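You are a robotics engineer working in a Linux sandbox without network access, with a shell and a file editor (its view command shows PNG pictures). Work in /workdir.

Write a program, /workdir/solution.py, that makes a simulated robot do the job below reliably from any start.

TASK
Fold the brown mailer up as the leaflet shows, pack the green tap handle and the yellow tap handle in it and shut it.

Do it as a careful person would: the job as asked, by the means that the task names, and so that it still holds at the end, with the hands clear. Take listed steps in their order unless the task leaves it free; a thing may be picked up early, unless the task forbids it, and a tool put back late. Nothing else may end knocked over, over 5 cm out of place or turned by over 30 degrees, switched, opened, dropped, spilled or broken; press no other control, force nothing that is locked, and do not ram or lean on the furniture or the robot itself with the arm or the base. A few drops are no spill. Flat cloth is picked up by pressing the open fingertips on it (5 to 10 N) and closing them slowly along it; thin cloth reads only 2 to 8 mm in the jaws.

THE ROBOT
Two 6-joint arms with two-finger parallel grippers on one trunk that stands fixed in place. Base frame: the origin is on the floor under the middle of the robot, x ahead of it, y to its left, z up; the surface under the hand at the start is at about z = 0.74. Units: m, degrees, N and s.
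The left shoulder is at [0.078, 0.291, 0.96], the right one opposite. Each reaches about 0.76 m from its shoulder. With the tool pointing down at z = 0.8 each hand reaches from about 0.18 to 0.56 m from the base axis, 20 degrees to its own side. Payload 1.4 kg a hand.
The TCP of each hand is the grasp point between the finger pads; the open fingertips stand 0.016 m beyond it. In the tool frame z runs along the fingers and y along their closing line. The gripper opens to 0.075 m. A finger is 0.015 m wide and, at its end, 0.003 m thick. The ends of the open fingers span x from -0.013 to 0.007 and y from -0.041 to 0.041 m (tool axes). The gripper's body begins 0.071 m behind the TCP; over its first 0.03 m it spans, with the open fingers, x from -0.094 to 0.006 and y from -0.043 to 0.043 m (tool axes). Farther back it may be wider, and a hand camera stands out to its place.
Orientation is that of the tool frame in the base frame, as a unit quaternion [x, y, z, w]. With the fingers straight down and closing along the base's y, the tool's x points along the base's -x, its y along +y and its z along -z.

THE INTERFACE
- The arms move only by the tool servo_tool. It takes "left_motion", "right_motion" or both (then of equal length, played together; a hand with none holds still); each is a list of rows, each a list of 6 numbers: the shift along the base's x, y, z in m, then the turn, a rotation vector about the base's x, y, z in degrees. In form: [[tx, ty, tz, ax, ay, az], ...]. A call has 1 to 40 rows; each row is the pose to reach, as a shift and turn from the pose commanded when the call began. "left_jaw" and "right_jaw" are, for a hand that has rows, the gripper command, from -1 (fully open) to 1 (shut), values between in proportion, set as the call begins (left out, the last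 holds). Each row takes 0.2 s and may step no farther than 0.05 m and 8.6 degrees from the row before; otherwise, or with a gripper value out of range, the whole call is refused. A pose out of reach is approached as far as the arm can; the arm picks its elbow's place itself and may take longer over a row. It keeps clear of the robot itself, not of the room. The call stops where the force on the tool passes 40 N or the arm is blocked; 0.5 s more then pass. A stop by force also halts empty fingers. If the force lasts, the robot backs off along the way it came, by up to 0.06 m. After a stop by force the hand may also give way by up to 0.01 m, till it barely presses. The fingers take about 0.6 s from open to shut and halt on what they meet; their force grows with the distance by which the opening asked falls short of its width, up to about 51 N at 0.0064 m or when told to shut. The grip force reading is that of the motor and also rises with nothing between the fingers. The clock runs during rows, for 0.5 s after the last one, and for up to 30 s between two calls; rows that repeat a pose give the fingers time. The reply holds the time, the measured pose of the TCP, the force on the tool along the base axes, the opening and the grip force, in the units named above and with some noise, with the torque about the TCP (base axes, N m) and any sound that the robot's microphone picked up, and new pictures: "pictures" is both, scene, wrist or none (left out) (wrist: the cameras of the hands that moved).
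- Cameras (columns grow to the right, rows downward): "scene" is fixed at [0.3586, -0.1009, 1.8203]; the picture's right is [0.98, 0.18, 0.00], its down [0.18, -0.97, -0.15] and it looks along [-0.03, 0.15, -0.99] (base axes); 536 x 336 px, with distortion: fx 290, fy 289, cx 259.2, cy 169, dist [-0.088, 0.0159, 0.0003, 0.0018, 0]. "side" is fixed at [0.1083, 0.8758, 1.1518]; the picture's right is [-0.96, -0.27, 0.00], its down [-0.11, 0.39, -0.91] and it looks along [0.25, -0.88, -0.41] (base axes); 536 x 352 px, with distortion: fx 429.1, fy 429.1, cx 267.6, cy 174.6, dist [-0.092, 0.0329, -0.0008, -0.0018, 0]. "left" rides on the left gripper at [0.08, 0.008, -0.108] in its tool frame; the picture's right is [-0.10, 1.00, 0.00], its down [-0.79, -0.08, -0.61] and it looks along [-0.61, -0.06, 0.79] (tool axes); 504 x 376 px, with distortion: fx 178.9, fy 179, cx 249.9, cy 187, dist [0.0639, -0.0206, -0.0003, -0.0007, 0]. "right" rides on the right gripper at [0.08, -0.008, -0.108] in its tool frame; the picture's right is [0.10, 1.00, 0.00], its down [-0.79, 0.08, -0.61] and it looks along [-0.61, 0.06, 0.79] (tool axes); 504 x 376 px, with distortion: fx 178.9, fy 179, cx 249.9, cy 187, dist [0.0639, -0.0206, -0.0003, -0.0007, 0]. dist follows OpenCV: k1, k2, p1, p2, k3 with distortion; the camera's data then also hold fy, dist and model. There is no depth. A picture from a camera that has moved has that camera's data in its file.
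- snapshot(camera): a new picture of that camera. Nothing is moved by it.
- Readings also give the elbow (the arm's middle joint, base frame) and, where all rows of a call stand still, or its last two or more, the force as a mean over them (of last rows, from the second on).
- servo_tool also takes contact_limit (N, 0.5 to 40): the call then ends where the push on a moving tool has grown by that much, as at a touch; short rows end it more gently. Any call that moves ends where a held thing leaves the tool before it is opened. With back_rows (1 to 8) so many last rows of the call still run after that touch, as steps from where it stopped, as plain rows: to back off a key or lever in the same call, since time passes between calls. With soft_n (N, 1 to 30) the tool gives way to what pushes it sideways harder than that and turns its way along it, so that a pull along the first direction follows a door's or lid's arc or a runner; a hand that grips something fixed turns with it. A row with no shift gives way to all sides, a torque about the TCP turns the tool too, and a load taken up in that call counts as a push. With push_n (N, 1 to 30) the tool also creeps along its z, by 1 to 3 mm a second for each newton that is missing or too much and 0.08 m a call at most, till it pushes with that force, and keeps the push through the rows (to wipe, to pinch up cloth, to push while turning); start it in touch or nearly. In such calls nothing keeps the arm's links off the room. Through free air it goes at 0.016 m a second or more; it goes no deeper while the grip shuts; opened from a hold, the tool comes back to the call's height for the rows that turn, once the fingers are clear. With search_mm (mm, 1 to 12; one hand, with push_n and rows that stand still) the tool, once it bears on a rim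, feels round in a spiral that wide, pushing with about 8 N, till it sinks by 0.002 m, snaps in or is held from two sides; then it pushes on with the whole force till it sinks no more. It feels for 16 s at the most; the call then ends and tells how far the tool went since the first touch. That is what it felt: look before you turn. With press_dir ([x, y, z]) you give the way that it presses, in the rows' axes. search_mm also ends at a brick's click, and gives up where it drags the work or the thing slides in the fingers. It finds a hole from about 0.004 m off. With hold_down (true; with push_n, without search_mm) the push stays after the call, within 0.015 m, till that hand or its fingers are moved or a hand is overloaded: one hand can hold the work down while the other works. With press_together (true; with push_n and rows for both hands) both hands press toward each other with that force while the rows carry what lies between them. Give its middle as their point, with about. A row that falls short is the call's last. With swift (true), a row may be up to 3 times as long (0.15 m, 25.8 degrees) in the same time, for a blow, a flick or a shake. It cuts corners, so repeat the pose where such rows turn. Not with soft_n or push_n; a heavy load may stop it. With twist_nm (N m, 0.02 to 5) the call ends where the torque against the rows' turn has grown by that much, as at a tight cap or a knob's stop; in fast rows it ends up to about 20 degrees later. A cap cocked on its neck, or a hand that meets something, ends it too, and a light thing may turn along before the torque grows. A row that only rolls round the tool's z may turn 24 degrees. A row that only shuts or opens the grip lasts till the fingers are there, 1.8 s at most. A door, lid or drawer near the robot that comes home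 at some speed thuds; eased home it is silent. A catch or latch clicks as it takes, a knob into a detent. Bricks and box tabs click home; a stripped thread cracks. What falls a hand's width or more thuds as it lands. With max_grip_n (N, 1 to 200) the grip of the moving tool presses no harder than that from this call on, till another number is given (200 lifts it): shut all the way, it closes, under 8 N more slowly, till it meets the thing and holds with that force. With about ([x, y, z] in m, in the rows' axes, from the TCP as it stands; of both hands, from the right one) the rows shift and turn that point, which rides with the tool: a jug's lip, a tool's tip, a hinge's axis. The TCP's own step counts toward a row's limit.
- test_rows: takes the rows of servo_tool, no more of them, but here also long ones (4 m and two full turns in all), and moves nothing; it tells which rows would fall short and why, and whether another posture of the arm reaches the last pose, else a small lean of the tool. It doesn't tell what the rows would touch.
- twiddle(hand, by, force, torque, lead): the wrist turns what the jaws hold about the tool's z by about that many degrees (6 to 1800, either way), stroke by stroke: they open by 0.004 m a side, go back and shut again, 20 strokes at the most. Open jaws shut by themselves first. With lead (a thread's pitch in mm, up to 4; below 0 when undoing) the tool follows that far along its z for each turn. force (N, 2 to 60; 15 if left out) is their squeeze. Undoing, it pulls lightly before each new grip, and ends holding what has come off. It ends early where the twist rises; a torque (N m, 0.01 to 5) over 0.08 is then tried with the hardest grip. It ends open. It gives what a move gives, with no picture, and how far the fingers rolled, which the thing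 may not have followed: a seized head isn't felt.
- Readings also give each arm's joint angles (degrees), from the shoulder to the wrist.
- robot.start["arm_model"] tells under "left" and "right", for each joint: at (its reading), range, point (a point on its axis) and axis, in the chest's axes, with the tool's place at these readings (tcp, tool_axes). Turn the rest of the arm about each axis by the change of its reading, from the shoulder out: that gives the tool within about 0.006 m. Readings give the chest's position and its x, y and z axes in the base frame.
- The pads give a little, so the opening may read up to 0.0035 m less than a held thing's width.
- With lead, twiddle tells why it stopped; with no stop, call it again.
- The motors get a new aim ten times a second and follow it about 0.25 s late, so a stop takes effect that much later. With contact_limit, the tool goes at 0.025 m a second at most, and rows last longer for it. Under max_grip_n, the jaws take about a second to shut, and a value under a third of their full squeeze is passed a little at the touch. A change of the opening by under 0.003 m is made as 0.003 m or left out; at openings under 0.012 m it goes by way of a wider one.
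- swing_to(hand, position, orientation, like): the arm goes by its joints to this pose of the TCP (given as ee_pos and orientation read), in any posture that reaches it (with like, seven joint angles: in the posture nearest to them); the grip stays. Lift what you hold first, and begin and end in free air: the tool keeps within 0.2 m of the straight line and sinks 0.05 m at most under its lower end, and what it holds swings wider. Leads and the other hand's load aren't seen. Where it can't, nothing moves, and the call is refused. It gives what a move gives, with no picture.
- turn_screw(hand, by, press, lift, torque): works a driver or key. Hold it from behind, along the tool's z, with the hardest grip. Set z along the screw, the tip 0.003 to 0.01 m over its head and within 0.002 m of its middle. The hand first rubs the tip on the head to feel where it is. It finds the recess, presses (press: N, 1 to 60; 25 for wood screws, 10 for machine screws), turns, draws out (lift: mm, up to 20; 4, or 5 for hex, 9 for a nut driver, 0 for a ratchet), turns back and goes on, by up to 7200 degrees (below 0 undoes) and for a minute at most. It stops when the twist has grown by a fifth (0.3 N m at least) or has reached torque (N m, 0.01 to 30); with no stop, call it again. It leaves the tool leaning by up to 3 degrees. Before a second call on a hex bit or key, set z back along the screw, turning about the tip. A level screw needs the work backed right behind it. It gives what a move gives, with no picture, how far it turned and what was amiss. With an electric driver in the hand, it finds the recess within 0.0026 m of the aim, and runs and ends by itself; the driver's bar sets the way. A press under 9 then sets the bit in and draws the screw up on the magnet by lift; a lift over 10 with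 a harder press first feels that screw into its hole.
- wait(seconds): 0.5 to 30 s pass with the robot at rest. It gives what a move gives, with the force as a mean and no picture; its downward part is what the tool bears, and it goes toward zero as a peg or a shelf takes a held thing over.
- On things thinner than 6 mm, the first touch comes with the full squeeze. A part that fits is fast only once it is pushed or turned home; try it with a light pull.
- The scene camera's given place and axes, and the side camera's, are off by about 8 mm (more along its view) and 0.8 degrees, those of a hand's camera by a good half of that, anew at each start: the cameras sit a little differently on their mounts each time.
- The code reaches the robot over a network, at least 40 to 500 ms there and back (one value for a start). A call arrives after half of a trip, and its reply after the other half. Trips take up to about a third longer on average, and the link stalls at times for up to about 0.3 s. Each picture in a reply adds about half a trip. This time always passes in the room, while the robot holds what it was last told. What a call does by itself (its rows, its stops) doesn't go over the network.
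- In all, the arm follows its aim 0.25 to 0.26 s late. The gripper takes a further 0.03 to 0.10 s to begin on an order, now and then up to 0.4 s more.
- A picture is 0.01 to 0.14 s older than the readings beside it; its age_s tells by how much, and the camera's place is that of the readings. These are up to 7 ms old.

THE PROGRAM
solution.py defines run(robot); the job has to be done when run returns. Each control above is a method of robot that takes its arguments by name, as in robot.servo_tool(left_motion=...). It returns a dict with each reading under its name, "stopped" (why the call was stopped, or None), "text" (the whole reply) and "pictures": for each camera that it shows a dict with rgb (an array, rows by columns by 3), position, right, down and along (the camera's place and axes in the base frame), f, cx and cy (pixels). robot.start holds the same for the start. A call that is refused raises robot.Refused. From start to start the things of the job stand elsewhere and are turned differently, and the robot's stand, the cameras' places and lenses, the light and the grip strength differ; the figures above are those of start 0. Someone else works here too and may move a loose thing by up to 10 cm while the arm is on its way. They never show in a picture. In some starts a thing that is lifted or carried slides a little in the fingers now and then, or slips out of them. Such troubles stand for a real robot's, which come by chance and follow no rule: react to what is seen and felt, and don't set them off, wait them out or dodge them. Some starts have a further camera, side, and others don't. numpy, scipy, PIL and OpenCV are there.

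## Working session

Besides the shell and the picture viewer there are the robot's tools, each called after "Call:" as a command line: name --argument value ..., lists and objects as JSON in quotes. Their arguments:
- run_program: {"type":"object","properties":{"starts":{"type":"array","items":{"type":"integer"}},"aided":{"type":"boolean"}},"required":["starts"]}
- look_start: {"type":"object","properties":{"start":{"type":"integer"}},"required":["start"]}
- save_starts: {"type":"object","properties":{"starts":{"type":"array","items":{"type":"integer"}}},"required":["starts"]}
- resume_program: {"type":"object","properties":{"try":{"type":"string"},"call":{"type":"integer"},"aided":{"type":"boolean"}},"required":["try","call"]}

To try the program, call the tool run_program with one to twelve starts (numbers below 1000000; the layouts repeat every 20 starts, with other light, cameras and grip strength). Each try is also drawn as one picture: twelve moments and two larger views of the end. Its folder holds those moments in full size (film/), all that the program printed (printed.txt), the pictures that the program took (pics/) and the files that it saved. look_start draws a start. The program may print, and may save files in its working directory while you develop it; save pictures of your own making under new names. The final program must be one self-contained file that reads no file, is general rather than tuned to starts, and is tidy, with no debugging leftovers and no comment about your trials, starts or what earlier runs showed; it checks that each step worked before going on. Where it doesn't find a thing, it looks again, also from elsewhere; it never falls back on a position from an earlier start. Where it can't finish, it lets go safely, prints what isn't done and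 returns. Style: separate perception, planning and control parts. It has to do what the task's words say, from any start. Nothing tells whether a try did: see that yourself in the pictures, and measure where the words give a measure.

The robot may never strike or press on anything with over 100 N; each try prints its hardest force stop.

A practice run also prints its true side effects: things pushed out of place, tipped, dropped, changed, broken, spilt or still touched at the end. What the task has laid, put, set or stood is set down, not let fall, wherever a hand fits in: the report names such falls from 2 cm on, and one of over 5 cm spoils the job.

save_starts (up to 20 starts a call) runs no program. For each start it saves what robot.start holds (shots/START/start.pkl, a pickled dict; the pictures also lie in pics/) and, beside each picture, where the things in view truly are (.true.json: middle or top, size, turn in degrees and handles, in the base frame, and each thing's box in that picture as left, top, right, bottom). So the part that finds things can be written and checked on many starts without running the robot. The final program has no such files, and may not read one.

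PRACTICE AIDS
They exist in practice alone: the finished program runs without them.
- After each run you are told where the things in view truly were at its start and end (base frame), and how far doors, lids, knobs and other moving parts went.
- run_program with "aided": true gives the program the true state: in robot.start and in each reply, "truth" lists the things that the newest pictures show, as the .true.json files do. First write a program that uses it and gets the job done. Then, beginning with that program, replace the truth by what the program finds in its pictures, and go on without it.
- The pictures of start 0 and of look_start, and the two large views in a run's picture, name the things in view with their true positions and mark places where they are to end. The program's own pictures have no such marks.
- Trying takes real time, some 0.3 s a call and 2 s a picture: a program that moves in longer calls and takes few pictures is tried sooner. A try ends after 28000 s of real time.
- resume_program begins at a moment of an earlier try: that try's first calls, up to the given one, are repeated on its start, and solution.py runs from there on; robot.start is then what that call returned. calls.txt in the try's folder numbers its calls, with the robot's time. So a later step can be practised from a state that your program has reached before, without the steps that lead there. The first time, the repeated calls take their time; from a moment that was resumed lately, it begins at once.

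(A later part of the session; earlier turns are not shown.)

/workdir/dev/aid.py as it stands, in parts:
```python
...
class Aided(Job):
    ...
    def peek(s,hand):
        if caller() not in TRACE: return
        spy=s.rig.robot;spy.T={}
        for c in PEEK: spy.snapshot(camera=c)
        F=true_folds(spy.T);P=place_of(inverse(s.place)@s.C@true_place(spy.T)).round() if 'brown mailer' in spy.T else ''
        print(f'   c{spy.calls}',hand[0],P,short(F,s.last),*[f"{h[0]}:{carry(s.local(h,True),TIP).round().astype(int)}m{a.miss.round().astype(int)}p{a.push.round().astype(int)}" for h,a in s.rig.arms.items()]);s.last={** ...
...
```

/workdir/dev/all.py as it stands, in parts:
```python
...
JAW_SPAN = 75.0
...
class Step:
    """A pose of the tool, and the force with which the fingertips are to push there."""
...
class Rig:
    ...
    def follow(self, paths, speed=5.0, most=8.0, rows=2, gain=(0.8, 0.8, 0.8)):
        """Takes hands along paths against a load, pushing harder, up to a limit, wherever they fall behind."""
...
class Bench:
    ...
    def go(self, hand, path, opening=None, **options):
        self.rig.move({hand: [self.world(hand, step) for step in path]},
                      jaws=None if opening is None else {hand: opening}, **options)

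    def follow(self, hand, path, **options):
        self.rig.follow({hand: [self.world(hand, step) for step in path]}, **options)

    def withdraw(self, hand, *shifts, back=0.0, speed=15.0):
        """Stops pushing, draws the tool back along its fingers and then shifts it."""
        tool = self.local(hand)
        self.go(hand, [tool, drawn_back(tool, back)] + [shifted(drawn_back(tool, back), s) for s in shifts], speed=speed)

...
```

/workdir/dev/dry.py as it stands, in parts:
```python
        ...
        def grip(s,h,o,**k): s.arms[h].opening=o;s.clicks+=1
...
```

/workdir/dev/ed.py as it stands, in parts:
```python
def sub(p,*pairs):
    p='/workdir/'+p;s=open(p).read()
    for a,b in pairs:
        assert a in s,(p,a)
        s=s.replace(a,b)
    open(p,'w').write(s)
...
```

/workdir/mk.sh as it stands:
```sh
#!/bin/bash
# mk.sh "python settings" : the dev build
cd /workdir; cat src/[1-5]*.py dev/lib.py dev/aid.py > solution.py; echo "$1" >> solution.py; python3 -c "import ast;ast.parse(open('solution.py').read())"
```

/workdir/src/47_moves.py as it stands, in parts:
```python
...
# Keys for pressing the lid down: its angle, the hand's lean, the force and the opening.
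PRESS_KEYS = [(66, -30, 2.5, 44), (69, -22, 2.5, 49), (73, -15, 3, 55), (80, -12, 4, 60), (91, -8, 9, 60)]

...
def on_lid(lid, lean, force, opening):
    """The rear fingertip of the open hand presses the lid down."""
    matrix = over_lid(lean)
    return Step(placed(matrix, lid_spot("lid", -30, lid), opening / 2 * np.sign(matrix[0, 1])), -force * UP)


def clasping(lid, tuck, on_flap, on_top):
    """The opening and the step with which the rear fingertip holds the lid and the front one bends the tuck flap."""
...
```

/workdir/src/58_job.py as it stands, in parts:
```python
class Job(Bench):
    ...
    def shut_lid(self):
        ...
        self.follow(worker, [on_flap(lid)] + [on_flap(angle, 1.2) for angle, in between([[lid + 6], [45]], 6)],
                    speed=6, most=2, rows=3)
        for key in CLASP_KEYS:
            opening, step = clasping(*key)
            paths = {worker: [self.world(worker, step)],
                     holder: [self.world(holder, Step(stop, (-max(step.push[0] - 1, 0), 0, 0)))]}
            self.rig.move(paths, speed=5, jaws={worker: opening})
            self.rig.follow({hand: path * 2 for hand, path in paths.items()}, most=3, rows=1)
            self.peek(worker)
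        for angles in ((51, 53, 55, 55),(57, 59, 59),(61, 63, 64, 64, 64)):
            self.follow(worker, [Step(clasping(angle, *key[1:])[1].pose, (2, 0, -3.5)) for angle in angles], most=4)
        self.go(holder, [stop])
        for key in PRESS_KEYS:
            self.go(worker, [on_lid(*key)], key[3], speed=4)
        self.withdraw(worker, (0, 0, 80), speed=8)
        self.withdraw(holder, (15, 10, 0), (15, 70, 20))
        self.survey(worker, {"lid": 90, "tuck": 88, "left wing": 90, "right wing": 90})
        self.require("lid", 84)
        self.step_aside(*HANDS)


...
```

```bash
cd /workdir; cat dev/aid.py dev/lib.py dev/base.py dev/ed.py; cat src/40_planning.py src/45_routes.py
```

```text
class Spy:
    """keeps the newest pictures and truth"""
    def __init__(s,robot): s.r=robot;s.start=robot.start;s.Refused=robot.Refused;s.pics={};s.T={};s.calls=0;s.t=0
    def __getattr__(s,n):
        def f(**k):
            r=getattr(s.r,n)(**k);s.calls+=1;s.t=r.get('time_s',s.t)
            if n=='snapshot':
                c=k['camera'];p=dict(r['pictures'][c]);p['rgb']=cv2.imencode('.png',np.asarray(p['rgb'],np.uint8))[1];s.pics[c]=p;s.T.update(truth(r))
            elif r.get('stopped'): print('  STOP',r['stopped'][:100])
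            elif 'out of reach' in r['text']: print('  REACH',[l for l in r['text'].split('\n') if 'reach' in l])
            return r
        return f
def short(folds,was=None):
    return ' '.join(f"{AB[k]}={a:.0f}" for k,a in folds.items() if abs(a-(was or {}).get(k,0))>(1.6 if was else .6))
def caller():
    fs=[f.name for f in traceback.extract_stack() if hasattr(Job,f.name) and f.name not in('survey','measure','look','go','follow','__init__')]
    return fs[-1] if fs else '?'
class Aided(Job):
    C=np.eye(4);n=0;last={}
    def log(s,kind,**d):
        spy=s.rig.robot;s.n+=1
        pickle.dump(dict(kind=kind,by=caller(),job=plain(s),pics=dict(spy.pics),T=dict(spy.T),**d),open('log%03d.pkl'%s.n,'wb'));spy.pics={};spy.T={}
    def calibrate(s):
        spy=s.rig.robot;look=s.rig.look;V=[]
        def keep(c): v=look(c);V.append((c,spy.pics[c],v.joints,v.opening));return v
        s.rig.look=keep;before=plain(s.place)
        try: Job.calibrate(s)
        finally: del s.rig.look;s.log('cal',views=V,before=before)
        s.rig.look('scene')
        if 'brown mailer' in spy.T:
            t=true_place(spy.T);s.C=s.place@inverse(t);print('cal: place off',place_of(s.place)-place_of(t),'leaflet',place_of(s.leaflet))
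    def measure(s,views,changed):
        spy=s.rig.robot;T=dict(spy.T);s.log('survey',changed=changed);F=true_folds(T);was=s.place
        s.folds.update(F)
        if 'brown mailer' in T: s.place=s.C@true_place(T)
        print(f"{s.n} {caller()} c{spy.calls} {place_of(s.place).round(1).tolist()} d{(place_of(s.place)-place_of(was)).round().astype(int).tolist()}",short(F,s.last));s.last={**s.last,**F}
    def peek(s,hand):
        if caller() not in TRACE: return
        spy=s.rig.robot;spy.T={}
        for c in PEEK: spy.snapshot(camera=c)
        F=true_folds(spy.T);P=place_of(inverse(s.place)@s.C@true_place(spy.T)).round() if 'brown mailer' in spy.T else ''
        print(f'   c{spy.calls}',hand[0],P,short(F,s.last),*[f"{h[0]}:{carry(s.local(h,True),TIP).round().astype(int)}m{a.miss.round().astype(int)}p{a.push.round().astype(int)}" for h,a in s.rig.arms.items()]);s.last={**s.last,**F}
    def go(s,hand,*a,**k):
        Job.go(s,hand,*a,**k)
        if hand in GOES: s.peek(hand)
    def follow(s,hand,*a,**k): Job.follow(s,hand,*a,**k);s.peek(hand)
    def locate(s,c):
        Job.locate(s,c);T=s.rig.robot.T.get(c+' tap handle');s.log('handle',colour=c)
        if T: print(f'{s.n} {c}',place_of(s.handles[c]).round().tolist(),'off',wrap(place_of(s.handles[c])-place_of(s.C@planar(T['centre'][0]*1000,T['centre'][1]*1000,T['yaw']))).round(1).tolist())
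    def pinch(s,hand,what,*a):
        try: Job.pinch(s,hand,what,*a)
        finally: print('  pinch',what,round(s.rig.arms[hand].opening,1))
TRACE=();PEEK=HANDS;GOES=HANDS;RESUME=None;UNTIL=99
def run(robot):
    spy=Spy(robot);first=0
    if RESUME:
        d=pickle.load(open('/workdir/runs/%s/step%02d.pkl'%RESUME,'rb'));job=unplain(d['job']);job.rig.robot=spy;first=RESUME[1];spy.calls=d['calls']
    else: job=Aided(Rig(spy))
    for k,(what,step) in list(enumerate(STEPS))[first:UNTIL]:
        if k>first:
            job.rig.call('wait',seconds=0.5);pickle.dump(dict(job=plain(job),calls=spy.calls),open('step%02d.pkl'%k,'wb'))
        print(f'== {k} {what} call {spy.calls} t {spy.t:.0f}')
        try: getattr(job,step.__name__)()
        except Trouble as e:
            print('TROUBLE',e,[f'{f.name}:{f.lineno}' for f in traceback.extract_tb(e.__traceback__)][1:])
            for c in robot.start['pictures']: job.rig.robot.snapshot(camera=c)
            print(short(true_folds(spy.T)));return
    print('END t',spy.t)
import pickle, os, time, traceback
np.set_printoptions(precision=2,suppress=True,linewidth=200)
def truth(r):
    return {t['name'].replace('brown mailer ',''):t for t in r.get('truth',[])}
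TN={'back':'back wall','front':'front wall','lid':'lid','tuck':'tuck flap'};AB={'back':'B','front':'F','lid':'lid','tuck':'tuck'}
for s_,S_ in(('left','L'),('right','R')):
    for a_,b_,c_ in(('back ear','back ear','be'),('front ear','front ear','fe'),('outer','outer wall','o'),('top','wall top','t'),('inner','inner wall','i'),('wing','lid wing','w')):
        TN[f'{s_} {a_}']=f'{s_} {b_}';AB[f'{s_} {a_}']=S_+c_
def true_folds(T): return {k:T[n]['now'] for k,n in TN.items() if n in T}
def true_place(T):
    m=T['brown mailer']; return planar(m['centre'][0]*1000,m['centre'][1]*1000,m['yaw']+90)
def plain(x):
    if isinstance(x,dict): return {k:plain(v) for k,v in x.items()}
    if isinstance(x,(list,tuple)): return type(x)(plain(v) for v in x)
    if type(x).__name__ in('Job','Aided','Rig','Arm','Chain','Belief'): return {'__class':type(x).__name__,**{k:plain(v) for k,v in x.__dict__.items() if k!='robot'}}
    return x
def unplain(x):
    if isinstance(x,dict):
        d={k:unplain(v) for k,v in x.items()}
        if '__class' in d:
            c=globals()[d.pop('__class')];o=c.__new__(c);o.__dict__=d
            if 'offsets' in d: o.nominal=o.chain;o.chain=o.chain.corrected(d.pop('offsets'))
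            return o
        return d
    if isinstance(x,(list,tuple)): return type(x)(unplain(v) for v in x)
    return x
def overlay(v,M,folds={},scale=1):
    im=cv2.resize(np.uint8(np.clip(v.rgb[...,::-1],0,255)*(0.7+0.3*v.clear[...,None])),None,fx=scale,fy=scale,interpolation=cv2.INTER_CUBIC)
    for k,t in panel_poses(folds).items():
        c=np.array([[*p[:2],CARD/2] for p in PANELS[k][3]]);c=np.vstack([c,c[:1]])
        pts=np.vstack([np.linspace(a,b,max(2,int(np.linalg.norm(a-b)/3))) for a,b in zip(c,c[1:])])
        w=carry(M@t,pts);w=w[carry(inverse(v.pose),w)[:,2]>20]
        for p in (v.project(w)+0.5)*scale-0.5: cv2.circle(im,(int(round(p[0])),int(round(p[1]))),0,(255,255,0))
    return im
import pickle,glob,re,sys
open('/workdir/dev/all.py','w').write(''.join(open(f).read() for f in sorted(glob.glob('/workdir/src/[1-5]*.py')))+open('/workdir/dev/lib.py').read())
exec(compile(open('/workdir/dev/all.py').read(),'/workdir/dev/all.py','exec'))
def load(st): return pickle.load(open(f'/workdir/shots/{st}/start.pkl','rb'))
class Aided(Job): pass
def logged(run,n):
    d=pickle.load(open(glob.glob(f'/workdir/runs/{run:03d}_*')[0]+'/log%03d.pkl'%n,'rb'));d['job']=j=unplain(d['job'])
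    if 'brown mailer' in d['T']: d['place']=getattr(j,'C',np.eye(4))@true_place(d['T'])
    d['folds']={**j.folds,**true_folds(d['T'])}
    return d
def sub(p,*pairs):
    p='/workdir/'+p;s=open(p).read()
    for a,b in pairs:
        assert a in s,(p,a)
        s=s.replace(a,b)
    open(p,'w').write(s)
def cut(p,a,b,new):
    p='/workdir/'+p;s=open(p).read();i=s.index(a);j=s.index(b,i) if b else len(s)
    open(p,'w').write(s[:i]+new+s[j:])
# ======================================================================================
# Planning
# ======================================================================================

UP = np.array([0.0, 0.0, 1.0])
DOWN = np.diag([-1.0, 1.0, -1.0])


class Step:
    """A pose of the tool, and the force with which the fingertips are to push there."""

    def __init__(self, tool, push=(0, 0, 0)):
        self.pose = tool
        self.push = np.asarray(push, float)


def as_step(step):
    return step if isinstance(step, Step) else Step(step)


def placed(matrix, position, across=0.0, along=1.5):
    """The pose of a tool with these axes that has a point level with its fingertips at a position."""
    return pose(matrix, np.asarray(position, float) - matrix @ [along, across, TIP_Z])


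def shifted(t, shift):
    return pose(None, shift) @ t


def drawn_back(t, distance):
    return t @ pose(None, (0, 0, -distance))


def row_count(a, b, speed, spin, point=TIP):
    shift = np.linalg.norm(carry(b, point) - carry(a, point))
    turn = np.linalg.norm(rotation_vector(b[:3, :3] @ a[:3, :3].T))
    return max(1, int(np.ceil(max(shift / speed, turn / spin) - 1e-6)))


def subdivide(start, path, speed, spin):
    """The path in steps of one row, with the fingertips on straight lines."""
    steps = []
    for end in map(as_step, path):
        count = max(row_count(start.pose, end.pose, speed, spin),
                    int(np.ceil(np.linalg.norm(end.push - start.push) / 3 - 1e-6)))
        a, b = carry(start.pose, TIP), carry(end.pose, TIP)
        turn = rotation_vector(end.pose[:3, :3] @ start.pose[:3, :3].T)
        for share in np.arange(1, count + 1) / count:
            steps.append(Step(placed(rotation(turn * share) @ start.pose[:3, :3], a + (b - a) * share, along=0),
                              start.push + (end.push - start.push) * share))
        start = end
    return steps


def between(keys, spacing):
    """Rows of numbers, filled in evenly so that the first column changes by no more than the spacing."""
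    keys = np.array(keys, float)
    rows = [keys[0]]
    for a, b in zip(keys, keys[1:]):
        rows += list(np.linspace(a, b, int(np.ceil(abs(b[0] - a[0]) / spacing + 1e-6)) + 1)[1:])
    return rows


DETOURS = [(0, 0, 60), (0, 0, 130), (0, 70, 20), (0, 80, 90), (0, 160, 60), (0, 150, 150), (-70, 0, 120),
           (-70, 120, 120), (60, 80, 120)]


class Router:
    """Finds a way for one arm through free air, past some things and the other arm."""

    def __init__(self, chain, side, opening, things, other):
        self.chain, self.side = chain, side
        cloud = hand_cloud(opening)
        self.cloud = cloud[np.unique(np.round(cloud / 9), axis=0, return_index=True)[1]]
        self.trees = cKDTree(things), cKDTree(other)

    def gaps(self, q):
        """The gaps to the things, the other arm, the table and the trunk."""
        hand = carry(self.chain.forward(q), self.cloud)
        middles, radii = (part[8:] for part in link_balls(self.chain, q))
        gaps = [min(tree.query(hand, distance_upper_bound=45)[0].min(),
                    (tree.query(middles, distance_upper_bound=90)[0] - radii).min()) for tree in self.trees]
        return np.array(gaps + [min(distance(hand).min(), (distance(middles) - radii).min())
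                                for distance in (lambda p: p[:, 2] - TABLE_Z, trunk_distance)])

    def marks(self, q):
        return carry(self.chain.forward(q), [TIP, (90, 0, -110), (-94, 0, -60), (-44, 0, -200)])

    def span(self, a, b):
        """About how far the hand goes between two postures."""
        return max(np.linalg.norm(self.marks(a) - self.marks(b), axis=1).max(), 2.0 * np.abs(a - b).max())

    def stops(self, q):
        """Postures near this one that may lead round an obstacle."""
        tool = self.chain.forward(q)
        poses = [tool @ pose(None, (0, 0, -50))] + [shifted(tool, np.multiply(d, (1, self.side, 1))) for d in DETOURS]
        return [s for s in (self.chain.solve(t, q) for t in poses) if s is not None and self.chain.margin(s) > 8]

    def route(self, start, end, room):
        """Postures from start to end, the ends left out. Less room is asked for near an end that has less."""
        ends = [(self.marks(q), self.gaps(q)) for q in (start, end)]

        def clear(q):
            marks = self.marks(q)
            need = np.min([gaps - 3 + 0.25 * np.linalg.norm(marks - at, axis=1).max() for at, gaps in ends], axis=0)
            return np.all(self.gaps(q) >= np.minimum(need, room * np.array([1, 1, 1, 0.5])))

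        def open_between(a, b):
            line = np.linspace(a, b, int(self.span(a, b) / 10) + 2)[1:-1]
            return all(map(clear, line[2::5])) and all(map(clear, line))

        if open_between(start, end):
            return []
        rest = self.chain.solve(placed(DOWN, (360, 330 * self.side, TABLE_Z + 200)), self.chain.rest)
        nodes = [start, end] + list(filter(clear, self.stops(start) + self.stops(end)
                                           + self.stops((start + end) / 2) + [rest]))
        costs = np.array([[self.span(a, b) + 40 for b in nodes] for a in nodes])
        checked = set()
        while True:
            before = dijkstra(costs, indices=1, return_predecessors=True)[1]
            if before[0] < 0:
                return None
            way = [0]
            while way[-1] != 1:
                way.append(before[way[-1]])
            for i, j in zip(way, way[1:]):
                if (i, j) not in checked and not open_between(nodes[i], nodes[j]):
                    costs[i, j] = costs[j, i] = np.inf
                    break
                checked.add((i, j))
            else:
                return [nodes[i] for i in way[1:-1]]

    def allows(self, seed, tools):
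        """Whether the arm can go through these poses of the tool, well within its range and clear of the things."""
        q = self.chain.posture(tools[0], seed)
        for tool in tools:
            q = None if q is None else self.chain.solve(tool, q)
            if q is None or self.chain.margin(q) < 6 or np.any(self.gaps(q) < [15, 15, 0, 8]):
                return False
        return True

    def plan(self, start, target):
        """Tool poses that lead from a posture to the target."""
        end = self.chain.posture(target, start, LEEWAY)
        for room in () if end is None else (28.0, 18.0, 10.0):
            stops = self.route(start, end, room)
            if stops is not None:
                stops = [start] + stops + [end]
                return [self.chain.forward(q) for a, b in zip(stops, stops[1:])
                        for q in np.linspace(a, b, int(self.span(a, b) / 30) + 2)[1:]]
        raise Unreachable("an arm has no free way to where it has to go")
```

```bash
cd /workdir/dev; python3 - <<'E'
from ed import *
sub('src/58_job.py',("""            self.peek(worker)
        for angles in ((51, 53, 55, 55),(57, 59, 59),(61, 63, 64, 64, 64)):
            self.follow(worker, [Step(clasping(angle, *key[1:])[1].pose, (2, 0, -3.5)) for angle in angles], most=4)
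        self.go(holder, [stop])
        for key in PRESS_KEYS:
            self.go(worker, [on_lid(*key)], key[3], speed=4)
        self.withdraw(worker, (0, 0, 80), speed=8)
""","""        self.follow(worker, [Step(clasping(angle, *key[1:])[1].pose, (2, 0, -3.5))
                             for angle in (51, 53, 55, 55, 57, 59, 59, 61, 63, 64, 64, 64)], most=4)
        self.go(holder, [stop])
        for key in PRESS_KEYS:
            self.go(worker, [on_lid(*key)], key[3], speed=4)
        self.withdraw(worker, (0, 0, 80), speed=8)
        self.rig.grip(worker, JAW_SPAN, max_grip_n=200)
"""))
sub('src/47_moves.py',("[(66, -30, 2.5, 44), (69, -22, 2.5, 49), (73, -15, 3, 55), (80, -12, 4, 60), (91, -8, 9, 60)]","[(66, -30, 3.5, 44), (69, -22, 4, 49), (73, -15, 4.5, 55), (80, -12, 5, 60), (91, -8, 9, 60)]"))
E
cd ..; ./mk.sh ""; cd dev; timeout 500 python3 dry.py 0,3 2>&1 | tail -20
```

```text
0 4 crease_walls:1703 {'joint': 7}
0 4 crease_walls/hold:1709 {'trunk': 2}
0 6 raise_front_wall:1744 {'trunk': 3}
0 13 shut_lid/approach:1907 {'leaf': 20}
3 6 raise_front_wall:1744 {'trunk': 4}
```

Call:
run_program --starts '[0,3,7,16]' --aided true

```text
start 0: the program ran to its end; ended at 447 s after 211 calls; force stops 0; side effects: none; picture: runs/074_start0/film.png
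truly, at the start (base frame, m): brown mailer middle [0.266, 0.028, 0.741], turned -76.0 degrees; green tap handle middle [0.395, 0.402, 0.749], turned 145.0 degrees; brown mailer inside top [0.27, 0.029, 0.743], turned -76.0 degrees; yellow tap handle middle [0.473, -0.236, 0.749], turned -28.0 degrees; brown mailer left back ear middle [0.314, 0.166, 0.741], turned to 0.0 degrees (shut 90.0, open 0.0); brown mailer left outer wall middle [0.233, 0.157, 0.741], turned to -0.0 degrees (shut 90.0, open 0.0); brown mailer left wall top middle [0.225, 0.19, 0.741], turned to -0.0 degrees (shut 90.0, open 0.0); brown mailer left lid wing middle [0.395, 0.179, 0.741], turned to 0.0 degrees (shut 90.0, open 0.0); brown mailer left inner wall middle [0.216, 0.222, 0.741], turned to -0.0 degrees (shut 90.0, open 0.0); brown mailer back wall middle [0.346, 0.048, 0.741], turned to -0.0 degrees (shut 90.0, open 0.0); brown mailer left front ear middle [0.158, 0.126, 0.741], turned to -0.0 degrees (shut 90.0, open 0.0); brown mailer lid middle [0.424, 0.068, 0.741], turned to -0.0 degrees (shut 90.0, open 0.0); brown mailer front wall middle [0.187, 0.007, 0.741], turned to 0.0 degrees (shut 90.0, open 0.0); brown mailer tuck flap middle [0.498, 0.087, 0.741], turned to -0.0 degrees (shut 90.0, open 0.0); brown mailer right back ear middle [0.375, -0.071, 0.741], turned to 0.0 degrees (shut 90.0, open 0.0); brown mailer right lid wing middle [0.452, -0.043, 0.741], turned to 0.0 degrees (shut 90.0, open 0.0)
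truly, at the end (base frame, m): brown mailer middle [0.315, -0.004, 0.742], turned -92.0 degrees; green tap handle middle [0.422, 0.405, 0.749], turned 179.0 degrees; brown mailer inside top [0.319, -0.004, 0.743], turned -92.0 degrees; yellow tap handle middle [0.399, -0.422, 0.749], turned 0.0 degrees; brown mailer left wall top middle [0.32, 0.164, 0.742], turned to 0.9 degrees (shut 90.0, open 0.0); brown mailer left inner wall middle [0.321, 0.197, 0.742], turned to -0.0 degrees (shut 90.0, open 0.0); brown mailer left outer wall middle [0.319, 0.13, 0.742], turned to -0.0 degrees (shut 90.0, open 0.0); brown mailer right wall top middle [0.31, -0.172, 0.742], turned to 0.5 degrees (shut 90.0, open 0.0); brown mailer right inner wall middle [0.309, -0.205, 0.742], turned to -0.0 degrees (shut 90.0, open 0.0); brown mailer left back ear middle [0.399, 0.116, 0.742], turned to 0.1 degrees (shut 90.0, open 0.0); brown mailer right outer wall middle [0.311, -0.138, 0.742], turned to 0.0 degrees (shut 90.0, open 0.0); brown mailer right back ear middle [0.392, -0.129, 0.742], turned to 0.0 degrees (shut 90.0, open 0.0); brown mailer left front ear middle [0.238, 0.121, 0.742], turned to 0.0 degrees (shut 90.0, open 0.0); brown mailer right front ear middle [0.231, -0.124, 0.742], turned to 0.0 degrees (shut 90.0, open 0.0); brown mailer left lid wing middle [0.481, 0.105, 0.742], turned to 0.0 degrees (shut 90.0, open 0.0); brown mailer right lid wing middle [0.474, -0.123, 0.742], turned to 0.0 degrees (shut 90.0, open 0.0)
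truly, parts that move: brown mailer left back ear turns from 90 (shut) to 0 (open) degrees: 0 at the start, -0.1 to 0.1 on the way, 0.1 at the end; brown mailer left outer wall turns from 90 (shut) to 0 (open) degrees: -0 at the start, -0.1 to -0 on the way, -0 at the end; brown mailer left wall top turns from 90 (shut) to 0 (open) degrees: -0 at the start, -0 to 0.9 on the way, 0.9 at the end; brown mailer left lid wing turns from 90 (shut) to 0 (open) degrees: 0 at the start, 0 to 0 on the way, 0 at the end; brown mailer left inner wall turns from 90 (shut) to 0 (open) degrees: -0 at the start, -0 to -0 on the way, -0 at the end; brown mailer back wall turns from 90 (shut) to 0 (open) degrees: -0 at the start, -0 to 0.1 on the way, 0 at the end; brown mailer left front ear turns from 90 (shut) to 0 (open) degrees: -0 at the start, -0 to -0 on the way, 0 at the end; brown mailer lid turns from 90 (shut) to 0 (open) degrees: -0 at the start, -0 to -0 on the way, 0 at the end
== 0 find the things call 0 t 0
== 1 calibrate the arms call 3 t 8
cal: place off [-8.27  5.25  1.6 ] leaflet [584.93 135.44   0.97]
== 2 lay the handles aside call 48 t 99
2 green [371.0, 415.0, 146.0] off [-5.1, 4.1, -0.3]
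3 green [374.0, 413.0, 145.0] off [-2.6, 2.7, -1.6]
  pinch the green handle 35.5
4 green [402.0, 416.0, -180.0] off [-1.4, 1.8, -0.6]
5 yellow [469.0, -225.0, -26.0] off [-3.2, -0.4, 0.2]
6 yellow [470.0, -228.0, -29.0] off [-2.4, -2.8, -2.3]
  pinch the yellow handle 35.7
7 yellow [397.0, -416.0, 1.0] off [-6.2, -3.4, -0.3]
== 3 square the blank up call 90 t 173
8 slide c108 [282.3, 13.9, 8.6] d[-30, 14, 11] 
9 slide c124 [303.5, 5.5, 0.6] d[-8, 6, 3] 
10 slide c138 [306.6, 3.6, 0.6] d[-5, 4, 3] 
11 slide c152 [306.6, 3.6, 0.6] d[-5, 4, 3] 
12 slide c166 [306.6, 3.6, 0.6] d[-5, 4, 3] 
13 slide c180 [306.6, 3.6, 0.6] d[-5, 4, 3] 
14 slide c194 [306.6, 2.6, -0.4] d[-5, 3, 2] 
15 slide c207 [307.6, 2.6, -0.4] d[-4, 3, 2] 
TROUBLE the mailer does not follow the fingertips ['square_blank:1661', 'slide:1658']
Lt=1

start 3: the program ran to its end; ended at 1242 s after 541 calls; force stops 0; side effects: handle box left side is still touched; handle box left inner is still touched; handle box right back ear is still touched; picture: runs/074_start3/film.png
truly, at the start (base frame, m): brown mailer middle [0.368, 0.042, 0.741], turned -90.0 degrees; green tap handle middle [0.475, 0.423, 0.749], turned -91.0 degrees; brown mailer inside top [0.372, 0.042, 0.743], turned -90.0 degrees; yellow tap handle middle [0.566, -0.192, 0.749], turned -173.0 degrees; brown mailer left wall top middle [0.368, 0.21, 0.741], turned to -0.0 degrees (shut 90.0, open 0.0); brown mailer left outer wall middle [0.368, 0.176, 0.741], turned to -0.0 degrees (shut 90.0, open 0.0); brown mailer left inner wall middle [0.368, 0.243, 0.741], turned to -0.0 degrees (shut 90.0, open 0.0); brown mailer left front ear middle [0.287, 0.165, 0.741], turned to -0.0 degrees (shut 90.0, open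 0.0); brown mailer left back ear middle [0.449, 0.165, 0.741], turned to 0.0 degrees (shut 90.0, open 0.0); brown mailer front wall middle [0.286, 0.042, 0.741], turned to 0.0 degrees (shut 90.0, open 0.0); brown mailer back wall middle [0.45, 0.042, 0.741], turned to -0.0 degrees (shut 90.0, open 0.0); brown mailer left lid wing middle [0.53, 0.157, 0.741], turned to 0.0 degrees (shut 90.0, open 0.0); brown mailer lid middle [0.531, 0.043, 0.741], turned to -0.0 degrees (shut 90.0, open 0.0); brown mailer right front ear middle [0.288, -0.08, 0.741], turned to -0.0 degrees (shut 90.0, open 0.0); brown mailer right outer wall middle [0.368, -0.092, 0.741], turned to -0.0 degrees (shut 90.0, open 0.0); brown mailer right inner wall middle [0.368, -0.158, 0.741], turned to -0.0 degrees (shut 90.0, open 0.0)
truly, at the end (base frame, m): brown mailer middle [0.432, 0.003, 0.742], turned -84.0 degrees; green tap handle middle [0.395, 0.419, 0.749], turned 2.0 degrees; brown mailer inside top [0.436, 0.003, 0.743], turned -84.0 degrees; yellow tap handle middle [0.415, -0.41, 0.749], turned -178.0 degrees; brown mailer left inner wall middle [0.423, 0.094, 0.778], turned to 120.0 degrees (shut 90.0, open 0.0); brown mailer left outer wall middle [0.422, 0.106, 0.772], turned to 90.1 degrees (shut 90.0, open 0.0); brown mailer left wall top middle [0.422, 0.103, 0.805], turned to 46.1 degrees (shut 90.0, open 0.0); brown mailer left front ear middle [0.379, 0.098, 0.777], turned to 89.7 degrees (shut 90.0, open 0.0); brown mailer right back ear middle [0.47, -0.093, 0.77], turned to 93.0 degrees (shut 90.0, open 0.0); brown mailer right front ear middle [0.399, -0.103, 0.777], turned to 85.5 degrees (shut 90.0, open 0.0); brown mailer right outer wall middle [0.445, -0.131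, 0.742], turned to 0.5 degrees (shut 90.0, open 0.0); brown mailer right lid wing middle [0.511, -0.102, 0.85], turned to 25.6 degrees (shut 90.0, open 0.0); brown mailer right wall top middle [0.448, -0.164, 0.742], turned to 0.3 degrees (shut 90.0, open 0.0); brown mailer left lid wing middle [0.497, 0.124, 0.845], turned to -1.2 degrees (shut 90.0, open 0.0); brown mailer back wall middle [0.482, 0.008, 0.772], turned to 91.5 degrees (shut 90.0, open 0.0); brown mailer front wall middle [0.368, -0.004, 0.769], turned to 65.4 degrees (shut 90.0, open 0.0)
truly, parts that move: brown mailer left wall top turns from 90 (shut) to 0 (open) degrees: -0 at the start, -0 to 65.8 on the way, 46.1 at the end; brown mailer left outer wall turns from 90 (shut) to 0 (open) degrees: -0 at the start, -0.1 to 90.5 on the way, 90.1 at the end; brown mailer left inner wall turns from 90 (shut) to 0 (open) degrees: -0 at the start, -0.7 to 124.5 on the way, 120 at the end; brown mailer left front ear turns from 90 (shut) to 0 (open) degrees: -0 at the start, -8.9 to 158.7 on the way, 89.7 at the end; brown mailer left back ear turns from 90 (shut) to 0 (open) degrees: 0 at the start, -27.8 to 160.3 on the way, 89.6 at the end; brown mailer front wall turns from 90 (shut) to 0 (open) degrees: 0 at the start, 0 to 139.3 on the way, 65.4 at the end; brown mailer back wall turns from 90 (shut) to 0 (open) degrees: -0 at the start, -0 to 146.7 on the way, 91.5 at the end; brown mailer left lid wing turns from 90 (shut) to 0 (open) degrees: 0 at the start, -1.9 to 0.2 on the way, -1.2 at the end
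find the things call 0 t 0
== 1 calibrate the arms call 3 t 8
cal: place off [ 1.5  -2.72 -1.27] leaflet [709.88   6.05   5.  ]
== 2 lay the handles aside call 48 t 108
2 green [472.0, 417.0, -88.0] off [-12.5, -0.3, 4.8]
3 green [481.0, 417.0, -92.0] off [-4.2, -1.1, -0.2]
  pinch the green handle 35.6
4 green [403.0, 414.0, 1.0] off [-1.9, -1.6, 0.5]
5 yellow [562.0, -196.0, -174.0] off [-0.2, 2.6, 0.5]
6 yellow [559.0, -202.0, -175.0] off [-3.1, -2.6, -0.7]
  pinch the yellow handle 35.4
7 yellow [397.0, -414.0, -180.0] off [-9.2, -0.3, -0.7]
== 3 square the blank up call 89 t 193
8 slide c104 [353.7, 5.6, -2.3] d[9, 6, 0] 
9 slide c117 [352.7, 4.6, -2.3] d[8, 5, 0] 
10 slide c130 [352.7, 4.6, -2.3] d[8, 5, 0] 
11 slide c143 [352.7, 3.6, -2.3] d[8, 4, 0] 
12 slide c156 [352.7, 3.6, -2.3] d[8, 4, 0] 
13 slide c169 [351.7, 2.7, -2.3] d[7, 3, 0] 
== 4 crease the front and back walls call 170 t 395
14 crease_walls c180 [351.7, 2.7, -2.3] d[0, 0, 0] 
15 crease_walls c193 [351.7, 2.7, -2.3] d[0, 0, 0] Rw=29
  pinch a wing 2.0
16 crease_walls c209 [352.7, 2.6, -2.3] d[1, 0, 0] Rw=40
17 crease_walls c223 [352.7, 4.6, -2.3] d[0, 2, 0] 
18 crease_walls c232 [352.7, 4.6, -2.3] d[0, 0, 0] F=29
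19 crease_walls c240 [352.7, 3.6, -3.3] d[0, -1, -1] B=25 lid=1 Rw=30
== 5 raise the back wall call 241 t 566
20 raise_back_wall c262 [356.7, 2.6, -6.3] d[4, -1, -3] B=82 lid=-34 Lbe=-13 Rbe=-13
== 6 raise the front wall call 263 t 627
21 slide c280 [395.7, 2.7, -2.3] d[-30, 3, -2] Rw=27
22 slide c295 [417.7, 1.2, -1.3] d[-8, 1, -1] 
23 slide c308 [423.7, 1.1, -1.3] d[-2, 1, -1] 
24 raise_front_wall c318 [423.7, 1.1, -1.3] d[0, 0, 0] B=73
25 raise_front_wall c347 [430.6, -2.1, 2.7] d[7, -3, 4] F=79
== 7 fold the ears in call 348 t 824
26 fold_ears c359 [430.6, -2.1, 2.7] d[0, 0, 0] 
27 fold_ears c377 [430.6, -2.1, 2.7] d[0, 0, 0] F=70 Rfe=86
28 fold_ears c395 [431.6, -3.1, 2.7] d[1, -1, 0] B=68 lid=-37 Lbe=-10 Rbe=89
29 fold_ears c407 [431.6, -3.1, 2.7] d[0, 0, 0] 
30 fold_ears c425 [431.6, -2.1, 2.7] d[0, 1, 0] Lfe=88
31 fold_ears c443 [431.6, -2.1, 2.7] d[0, 0, 0] B=64 Lbe=89 Rbe=86
== 8 roll the left wall in call 444 t 1040
32 raise_side c458 [431.6, -2.1, 2.7] d[0, 0, 0] 
  pinch a side wall 2.4
33 raise_side c476 [430.6, -1.1, 3.7] d[-1, 1, 1] Lt=26
34 roll_first_side c481 [430.6, -1.1, 3.7] d[0, 0, 0] Lo=35
TROUBLE the tab of the left wall does not click home ['roll_first_side:1823', 'roll_side:1813']
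B=92 F=65 Lbe=90 Lfe=90 Lo=90 Lt=46 Li=120 Lw=-1 Rbe=93 Rfe=86 Rw=26

start 7: the program ran to its end; ended at 392 s after 216 calls; force stops 0; side effects: none; picture: runs/074_start7/film.png
truly, at the start (base frame, m): brown mailer middle [0.278, 0.008, 0.741], turned -64.0 degrees; green tap handle middle [0.486, 0.276, 0.749], turned -171.0 degrees; brown mailer inside top [0.282, 0.01, 0.743], turned -64.0 degrees; yellow tap handle middle [0.276, -0.399, 0.749], turned 7.0 degrees; brown mailer right inner wall middle [0.365, -0.173, 0.741], turned to -0.0 degrees (shut 90.0, open 0.0); brown mailer right wall top middle [0.351, -0.143, 0.741], turned to -0.0 degrees (shut 90.0, open 0.0); brown mailer right outer wall middle [0.336, -0.113, 0.741], turned to -0.0 degrees (shut 90.0, open 0.0); brown mailer right front ear middle [0.259, -0.137, 0.741], turned to -0.0 degrees (shut 90.0, open 0.0); brown mailer right back ear middle [0.404, -0.068, 0.741], turned to 0.0 degrees (shut 90.0, open 0.0); brown mailer right lid wing middle [0.474, -0.025, 0.741], turned to 0.0 degrees (shut 90.0, open 0.0); brown mailer front wall middle [0.205, -0.028, 0.741], turned to 0.0 degrees (shut 90.0, open 0.0); brown mailer back wall middle [0.352, 0.043, 0.741], turned to -0.0 degrees (shut 90.0, open 0.0); brown mailer lid middle [0.425, 0.078, 0.741], turned to -0.0 degrees (shut 90.0, open 0.0); brown mailer left inner wall middle [0.191, 0.189, 0.741], turned to -0.0 degrees (shut 90.0, open 0.0); brown mailer left lid wing middle [0.375, 0.181, 0.741], turned to 0.0 degrees (shut 90.0, open 0.0); brown mailer tuck flap middle [0.494, 0.111, 0.741], turned to -0.0 degrees (shut 90.0, open 0.0)
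truly, at the end (base frame, m): brown mailer middle [0.304, 0.003, 0.742], turned -86.0 degrees; green tap handle middle [0.395, 0.415, 0.749], turned -180.0 degrees; brown mailer inside top [0.308, 0.003, 0.743], turned -86.0 degrees; yellow tap handle middle [0.4, -0.412, 0.749], turned 1.0 degrees; brown mailer right inner wall middle [0.319, -0.197, 0.742], turned to -0.0 degrees (shut 90.0, open 0.0); brown mailer right wall top middle [0.317, -0.164, 0.742], turned to 0.6 degrees (shut 90.0, open 0.0); brown mailer left wall top middle [0.292, 0.17, 0.742], turned to 0.4 degrees (shut 90.0, open 0.0); brown mailer right outer wall middle [0.314, -0.131, 0.742], turned to -0.0 degrees (shut 90.0, open 0.0); brown mailer left back ear middle [0.376, 0.131, 0.742], turned to 0.1 degrees (shut 90.0, open 0.0); brown mailer left inner wall middle [0.29, 0.203, 0.742], turned to -0.0 degrees (shut 90.0, open 0.0); brown mailer left outer wall middle [0.295, 0.137, 0.742], turned to 0.0 degrees (shut 90.0, open 0.0); brown mailer right back ear middle [0.394, -0.113, 0.742], turned to 0.1 degrees (shut 90.0, open 0.0); brown mailer right front ear middle [0.233, -0.125, 0.742], turned to 0.0 degrees (shut 90.0, open 0.0); brown mailer left lid wing middle [0.458, 0.129, 0.742], turned to 0.1 degrees (shut 90.0, open 0.0); brown mailer left front ear middle [0.215, 0.119, 0.742], turned to 0.0 degrees (shut 90.0, open 0.0); brown mailer right lid wing middle [0.475, -0.099, 0.742], turned to 0.0 degrees (shut 90.0, open 0.0)
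truly, parts that move: brown mailer right inner wall turns from 90 (shut) to 0 (open) degrees: -0 at the start, -0 to -0 on the way, -0 at the end; brown mailer right wall top turns from 90 (shut) to 0 (open) degrees: -0 at the start, -0 to 0.6 on the way, 0.6 at the end; brown mailer right outer wall turns from 90 (shut) to 0 (open) degrees: -0 at the start, -0.1 to -0 on the way, -0 at the end; brown mailer right front ear turns from 90 (shut) to 0 (open) degrees: -0 at the start, -0 to -0 on the way, 0 at the end; brown mailer right back ear turns from 90 (shut) to 0 (open) degrees: 0 at the start, 0 to 0.1 on the way, 0.1 at the end; brown mailer right lid wing turns from 90 (shut) to 0 (open) degrees: 0 at the start, 0 to 0 on the way, 0 at the end; brown mailer front wall turns from 90 (shut) to 0 (open) degrees: 0 at the start, 0 to 0.1 on the way, 0.1 at the end; brown mailer back wall turns from 90 (shut) to 0 (open) degrees: -0 at the start, -0 to 0.1 on the way, 0 at the end
== 0 find the things call 0 t 0
== 1 calibrate the arms call 3 t 7
cal: place off [ 4.04 -0.85 -0.81] leaflet [604.15  72.2   -2.38]
== 2 lay the handles aside call 48 t 83
2 green [494.0, 273.0, -171.0] off [-0.2, 0.9, 0.6]
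3 green [489.0, 276.0, -171.0] off [-4.7, 3.9, 0.6]
  pinch the green handle 35.4
4 green [399.0, 416.0, -180.0] off [-6.0, 3.0, 0.8]
5 yellow [273.0, -403.0, 6.0] off [-1.6, -3.0, 0.1]
6 yellow [275.0, -401.0, 6.0] off [0.7, -0.8, 0.1]
  pinch the yellow handle 35.6
7 yellow [399.0, -414.0, 0.0] off [1.2, 0.5, -0.2]
== 3 square the blank up call 89 t 143
8 slide c107 [287.9, -0.9, 13.2] d[-29, -1, 16] 
9 slide c123 [291.9, 0.0, 11.2] d[-25, 0, 14] 
10 slide c139 [297.0, 0.9, 9.2] d[-20, 1, 12] 
11 slide c154 [301.0, 1.9, 7.2] d[-16, 2, 10] 
12 slide c169 [303.0, 1.9, 6.2] d[-14, 2, 9] 
13 slide c184 [305.0, 1.8, 5.2] d[-12, 2, 8] 
14 slide c198 [306.0, 1.8, 4.2] d[-11, 2, 7] 
15 slide c212 [308.0, 1.8, 3.2] d[-9, 2, 6] 
TROUBLE the mailer does not follow the fingertips ['square_blank:1661', 'slide:1658']

start 16: the program ran to its end; ended at 1098 s after 512 calls; force stops 0; side effects: handle box left side is still touched; handle box left inner is still touched; handle box right front ear is still touched; handle box right back ear is still touched; picture: runs/074_start16/film.png
truly, at the start (base frame, m): brown mailer middle [0.263, -0.123, 0.741], turned -111.0 degrees; green tap handle middle [0.317, 0.249, 0.749], turned 105.0 degrees; brown mailer inside top [0.267, -0.124, 0.743], turned -111.0 degrees; yellow tap handle middle [0.434, -0.56, 0.749], turned 90.0 degrees; brown mailer right lid wing middle [0.373, -0.288, 0.741], turned to 0.0 degrees (shut 90.0, open 0.0); brown mailer right back ear middle [0.294, -0.266, 0.741], turned to 0.0 degrees (shut 90.0, open 0.0); brown mailer right wall top middle [0.202, -0.279, 0.741], turned to -0.0 degrees (shut 90.0, open 0.0); brown mailer right inner wall middle [0.191, -0.31, 0.741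], turned to -0.0 degrees (shut 90.0, open 0.0); brown mailer right outer wall middle [0.215, -0.248, 0.741], turned to -0.0 degrees (shut 90.0, open 0.0); brown mailer lid middle [0.414, -0.181, 0.741], turned to -0.0 degrees (shut 90.0, open 0.0); brown mailer back wall middle [0.339, -0.152, 0.741], turned to -0.0 degrees (shut 90.0, open 0.0); brown mailer tuck flap middle [0.486, -0.209, 0.741], turned to -0.0 degrees (shut 90.0, open 0.0); brown mailer right front ear middle [0.144, -0.208, 0.741], turned to -0.0 degrees (shut 90.0, open 0.0); brown mailer front wall middle [0.187, -0.093, 0.741], turned to 0.0 degrees (shut 90.0, open 0.0); brown mailer left lid wing middle [0.456, -0.075, 0.741], turned to 0.0 degrees (shut 90.0, open 0.0); brown mailer left back ear middle [0.382, -0.038, 0.741], turned to 0.0 degrees (shut 90.0, open 0.0)
truly, at the end (base frame, m): brown mailer middle [0.428, -0.002, 0.742], turned -87.0 degrees; green tap handle middle [0.404, 0.414, 0.749], turned 2.0 degrees; brown mailer inside top [0.432, -0.002, 0.743], turned -87.0 degrees; yellow tap handle middle [0.411, -0.412, 0.749], turned 180.0 degrees; brown mailer left inner wall middle [0.423, 0.091, 0.777], turned to 117.5 degrees (shut 90.0, open 0.0); brown mailer left outer wall middle [0.422, 0.101, 0.772], turned to 90.1 degrees (shut 90.0, open 0.0); brown mailer left wall top middle [0.422, 0.098, 0.805], turned to 54.3 degrees (shut 90.0, open 0.0); brown mailer left front ear middle [0.394, 0.097, 0.77], turned to 89.6 degrees (shut 90.0, open 0.0); brown mailer left back ear middle [0.457, 0.1, 0.775], turned to 89.6 degrees (shut 90.0, open 0.0); brown mailer right back ear middle [0.468, -0.101, 0.774], turned to 87.0 degrees (shut 90.0, open 0.0); brown mailer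 right front ear middle [0.405, -0.104, 0.77], turned to 89.1 degrees (shut 90.0, open 0.0); brown mailer right outer wall middle [0.435, -0.136, 0.742], turned to 0.4 degrees (shut 90.0, open 0.0); brown mailer right wall top middle [0.436, -0.17, 0.742], turned to 0.4 degrees (shut 90.0, open 0.0); brown mailer right lid wing middle [0.529, -0.11, 0.84], turned to 20.0 degrees (shut 90.0, open 0.0); brown mailer front wall middle [0.377, -0.005, 0.772], turned to 91.4 degrees (shut 90.0, open 0.0); brown mailer back wall middle [0.485, 0.001, 0.772], turned to 78.7 degrees (shut 90.0, open 0.0)
truly, parts that move: brown mailer right lid wing turns from 90 (shut) to 0 (open) degrees: 0 at the start, 0 to 55.1 on the way, 20 at the end; brown mailer right back ear turns from 90 (shut) to 0 (open) degrees: 0 at the start, -25.5 to 159.5 on the way, 87 at the end; brown mailer right wall top turns from 90 (shut) to 0 (open) degrees: -0 at the start, -0 to 0.6 on the way, 0.4 at the end; brown mailer right inner wall turns from 90 (shut) to 0 (open) degrees: -0 at the start, -0.1 to -0 on the way, -0.1 at the end; brown mailer right outer wall turns from 90 (shut) to 0 (open) degrees: -0 at the start, -0.1 to 3 on the way, 0.4 at the end; brown mailer lid turns from 90 (shut) to 0 (open) degrees: -0 at the start, -74.2 to 7.8 on the way, -37.8 at the end; brown mailer back wall turns from 90 (shut) to 0 (open) degrees: -0 at the start, -0 to 145.7 on the way, 78.7 at the end; brown mailer tuck flap turns from 90 (shut) to 0 (open) degrees: -0 at the start, -6.8 to 0.9 on the way, 0.8 at the end
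39] leaflet [ 603.94 -167.23   -6.78]
== 2 lay the handles aside call 48 t 99
2 green [305.0, 256.0, 104.0] off [-8.6, 8.8, -0.9]
3 green [311.0, 250.0, 102.0] off [-2.6, 2.7, -2.1]
  pinch the green handle 35.9
4 green [399.0, 414.0, 1.0] off [-3.6, 2.2, -0.4]
5 yellow [418.0, -565.0, 88.0] off [-6.9, -2.9, -2.1]
6 yellow [426.0, -563.0, 90.0] off [0.6, -0.6, 0.4]
  pinch the yellow handle 35.5
7 yellow [402.0, -415.0, 179.0] off [-1.7, -0.6, -0.9]
== 3 square the blank up call 89 t 183
8 slide c111 [312.2, -14.6, -8.4] d[-14, -15, -6] 
9 slide c125 [321.2, -5.6, -5.4] d[-5, -6, -3] 
10 slide c139 [322.2, -4.6, -4.4] d[-4, -5, -2] 
== 4 crease the front and back walls call 140 t 299
11 crease_walls c150 [322.2, -4.6, -4.4] d[0, 0, 0] 
12 crease_walls c163 [322.2, -4.6, -4.4] d[0, 0, 0] Rw=25
  pinch a wing 2.0
13 crease_walls c178 [322.2, -5.6, -4.4] d[0, -1, 0] Rw=40
14 crease_walls c192 [322.2, -4.6, -4.4] d[0, 1, 0] 
15 crease_walls c201 [323.2, -4.6, -4.4] d[1, 0, 0] B=2 F=29 lid=-2
16 crease_walls c209 [323.2, -5.6, -5.4] d[0, -1, -1] B=26 lid=1 Rw=26
== 5 raise the back wall call 210 t 457
17 raise_back_wall c231 [324.2, -6.7, -5.4] d[1, -1, 0] B=81 lid=-36 Lbe=-10 Rbe=-10
== 6 raise the front wall call 232 t 514
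18 slide c250 [394.2, -4.1, -4.4] d[-32, -4, -4] 
19 slide c265 [415.3, 0.7, -2.4] d[-11, 1, -2] 
20 slide c279 [421.3, -0.3, -0.4] d[-5, 0, 0] 
21 raise_front_wall c289 [421.3, -0.3, -0.4] d[0, 0, 0] B=74
22 raise_front_wall c318 [428.2, -2.4, 3.6] d[7, -2, 4] F=78
== 7 fold the ears in call 319 t 706
23 fold_ears c330 [428.2, -2.4, 3.6] d[0, 0, 0] 
24 fold_ears c348 [428.2, -3.4, 3.6] d[0, -1, 0] F=70 Rfe=87
25 fold_ears c366 [428.2, -3.4, 3.6] d[0, 0, 0] B=68 lid=-39 Rbe=88 Rw=20
26 fold_ears c378 [429.2, -3.4, 3.6] d[1, 0, 0] 
27 fold_ears c396 [429.2, -3.4, 3.6] d[0, 0, 0] F=68 Lfe=87
28 fold_ears c414 [430.2, -3.4, 2.6] d[1, 0, -1] Lbe=88
== 8 roll the left wall in call 415 t 910
29 raise_side c429 [430.2, -3.4, 2.6] d[0, 0, 0] 
  pinch a side wall 2.3
30 raise_side c445 [428.2, -2.4, 3.6] d[-2, 1, 1] Lt=31
31 roll_first_side c450 [428.2, -2.4, 3.6] d[0, 0, 0] Lo=36
  STOP stopped in row 3 (left hand): the held thing left the tool; the commanded pose is now the measured o
  STOP stopped in row 3 (left hand): the held thing left the tool; the commanded pose is now the measured o
TROUBLE the tab of the left wall does not click home ['roll_first_side:1823', 'roll_side:1813']
B=79 F=91 Lbe=90 Lfe=90 Lo=90 Lt=54 Li=118 Rbe=87 Rfe=89 Rw=20
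```

```bash
cd /workdir; ls runs | tail -8; ls runs/074_start3; cat dev/sheet.py; sed -n 1,60p src/20_kinematics.py
```

```text
070_start2
071_start2
072_start2
073_start2
074_start0
074_start16
074_start3
074_start7
calls.txt
film
film.png
log001.pkl
log002.pkl
log003.pkl
log004.pkl
log005.pkl
log006.pkl
log007.pkl
log008.pkl
log009.pkl
log010.pkl
log011.pkl
log012.pkl
log013.pkl
log014.pkl
log015.pkl
log016.pkl
log017.pkl
log018.pkl
log019.pkl
log020.pkl
log021.pkl
log022.pkl
log023.pkl
log024.pkl
log025.pkl
log026.pkl
log027.pkl
log028.pkl
log029.pkl
log030.pkl
log031.pkl
log032.pkl
log033.pkl
log034.pkl
pics
printed.txt
solution.py
step01.pkl
step02.pkl
step03.pkl
step04.pkl
step05.pkl
step06.pkl
step07.pkl
step08.pkl
import sys,glob
from PIL import Image,ImageDraw
def sheet(files,cols,scale=1,crop=None,out='/workdir/v/s.png',rot=False):
    ims=[]
    for f in files:
        im=Image.open(f).convert('RGB')
        if rot and ('left' in f or 'right' in f): im=im.rotate(180)
        if crop: im=im.crop(crop)
        im=im.resize((int(im.width*scale),int(im.height*scale)),Image.LANCZOS)
        ImageDraw.Draw(im).text((3,3),f.split('/')[-1][:-4],fill=(255,0,0)); ims.append(im)
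    w=max(i.width for i in ims);h=max(i.height for i in ims)
    W=Image.new('RGB',(w*cols,h*((len(ims)+cols-1)//cols)))
    for k,i in enumerate(ims): W.paste(i,(w*(k%cols),h*(k//cols)))
    W.save(out)
if __name__=='__main__':
    a=sys.argv[1:]
    fs=[f for p in a[2:] for f in sorted(glob.glob(p))]
    sheet(fs,int(a[0]),float(a[1]))
# ======================================================================================
# Kinematics
# ======================================================================================

JOINTS = [0, 1, 3, 4, 5, 6]
TIP_Z = 16.0
TIP = np.array([0.0, 0.0, TIP_Z])
LEEWAY = 8.0
JAW_SPAN = 75.0


class Chain:
    """An arm's kinematics, from the model that the robot gives of itself."""

    def __init__(self, model, chest):
        self.rest = np.array(model["at"])[JOINTS]
        self.limits = np.array(model["range"])[JOINTS]
        self.points = carry(chest, np.array(model["point"])[JOINTS] * 1000)
        self.axes = unit(np.array(model["axis"])[JOINTS]) @ chest[:3, :3].T
        x, _, z = model["tool_axes"]
        self.tool = chest @ pose(axes(z, x), np.array(model["tcp"]) * 1000)

    def corrected(self, offsets):
        """The chain of an arm whose joints truly stand so far beyond their readings."""
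        chain = copy(self)
        chain.rest = self.rest - offsets
        return chain

    def joints(self, q):
        """The tool's pose, and a point on each joint's axis and that axis."""
        r, t = np.eye(3), np.zeros(3)
        points, directions = np.empty((6, 3)), np.empty((6, 3))
        for i in range(6):
            points[i], directions[i] = r @ self.points[i] + t, r @ self.axes[i]
            r = r @ rotation(self.axes[i] * (q[i] - self.rest[i]))
            t = points[i] - r @ self.points[i]
        return pose(r, t) @ self.tool, points, directions

    def forward(self, q):
        return self.joints(q)[0]

    def jacobian(self, q, point=(0, 0, 0)):
        """Shift (mm) of a point of the tool and turn (radians) for a radian of each joint."""
        tool, points, directions = self.joints(q)
        return tool, np.vstack([np.cross(directions, carry(tool, point) - points).T, directions.T])

    def weight(self, q):
        """Roughly the torque (N mm) that the arm's weight puts on each joint."""
        tool, points, directions = self.joints(q)
        middles = np.array([(points[1] + points[2]) / 2, (points[2] + points[3]) / 2, points[4],
                            carry(tool, (-30, 0, -100))])
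        borne = np.arange(6)[:, None] <= [1, 2, 3, 5]
        return (np.cross(directions[:, None], middles - points[:, None])[..., 2] * borne) @ [-13.7, -9.8, -4.9, -7.8]

    def solve(self, target, seed):
        """Joint angles near the seed that give this pose, or None."""
        q = np.array(seed, float)
        weight = np.array([1, 1, 1, 200, 200, 200.0])
        for _ in range(40):
            tool, jacobian = self.jacobian(q)
```

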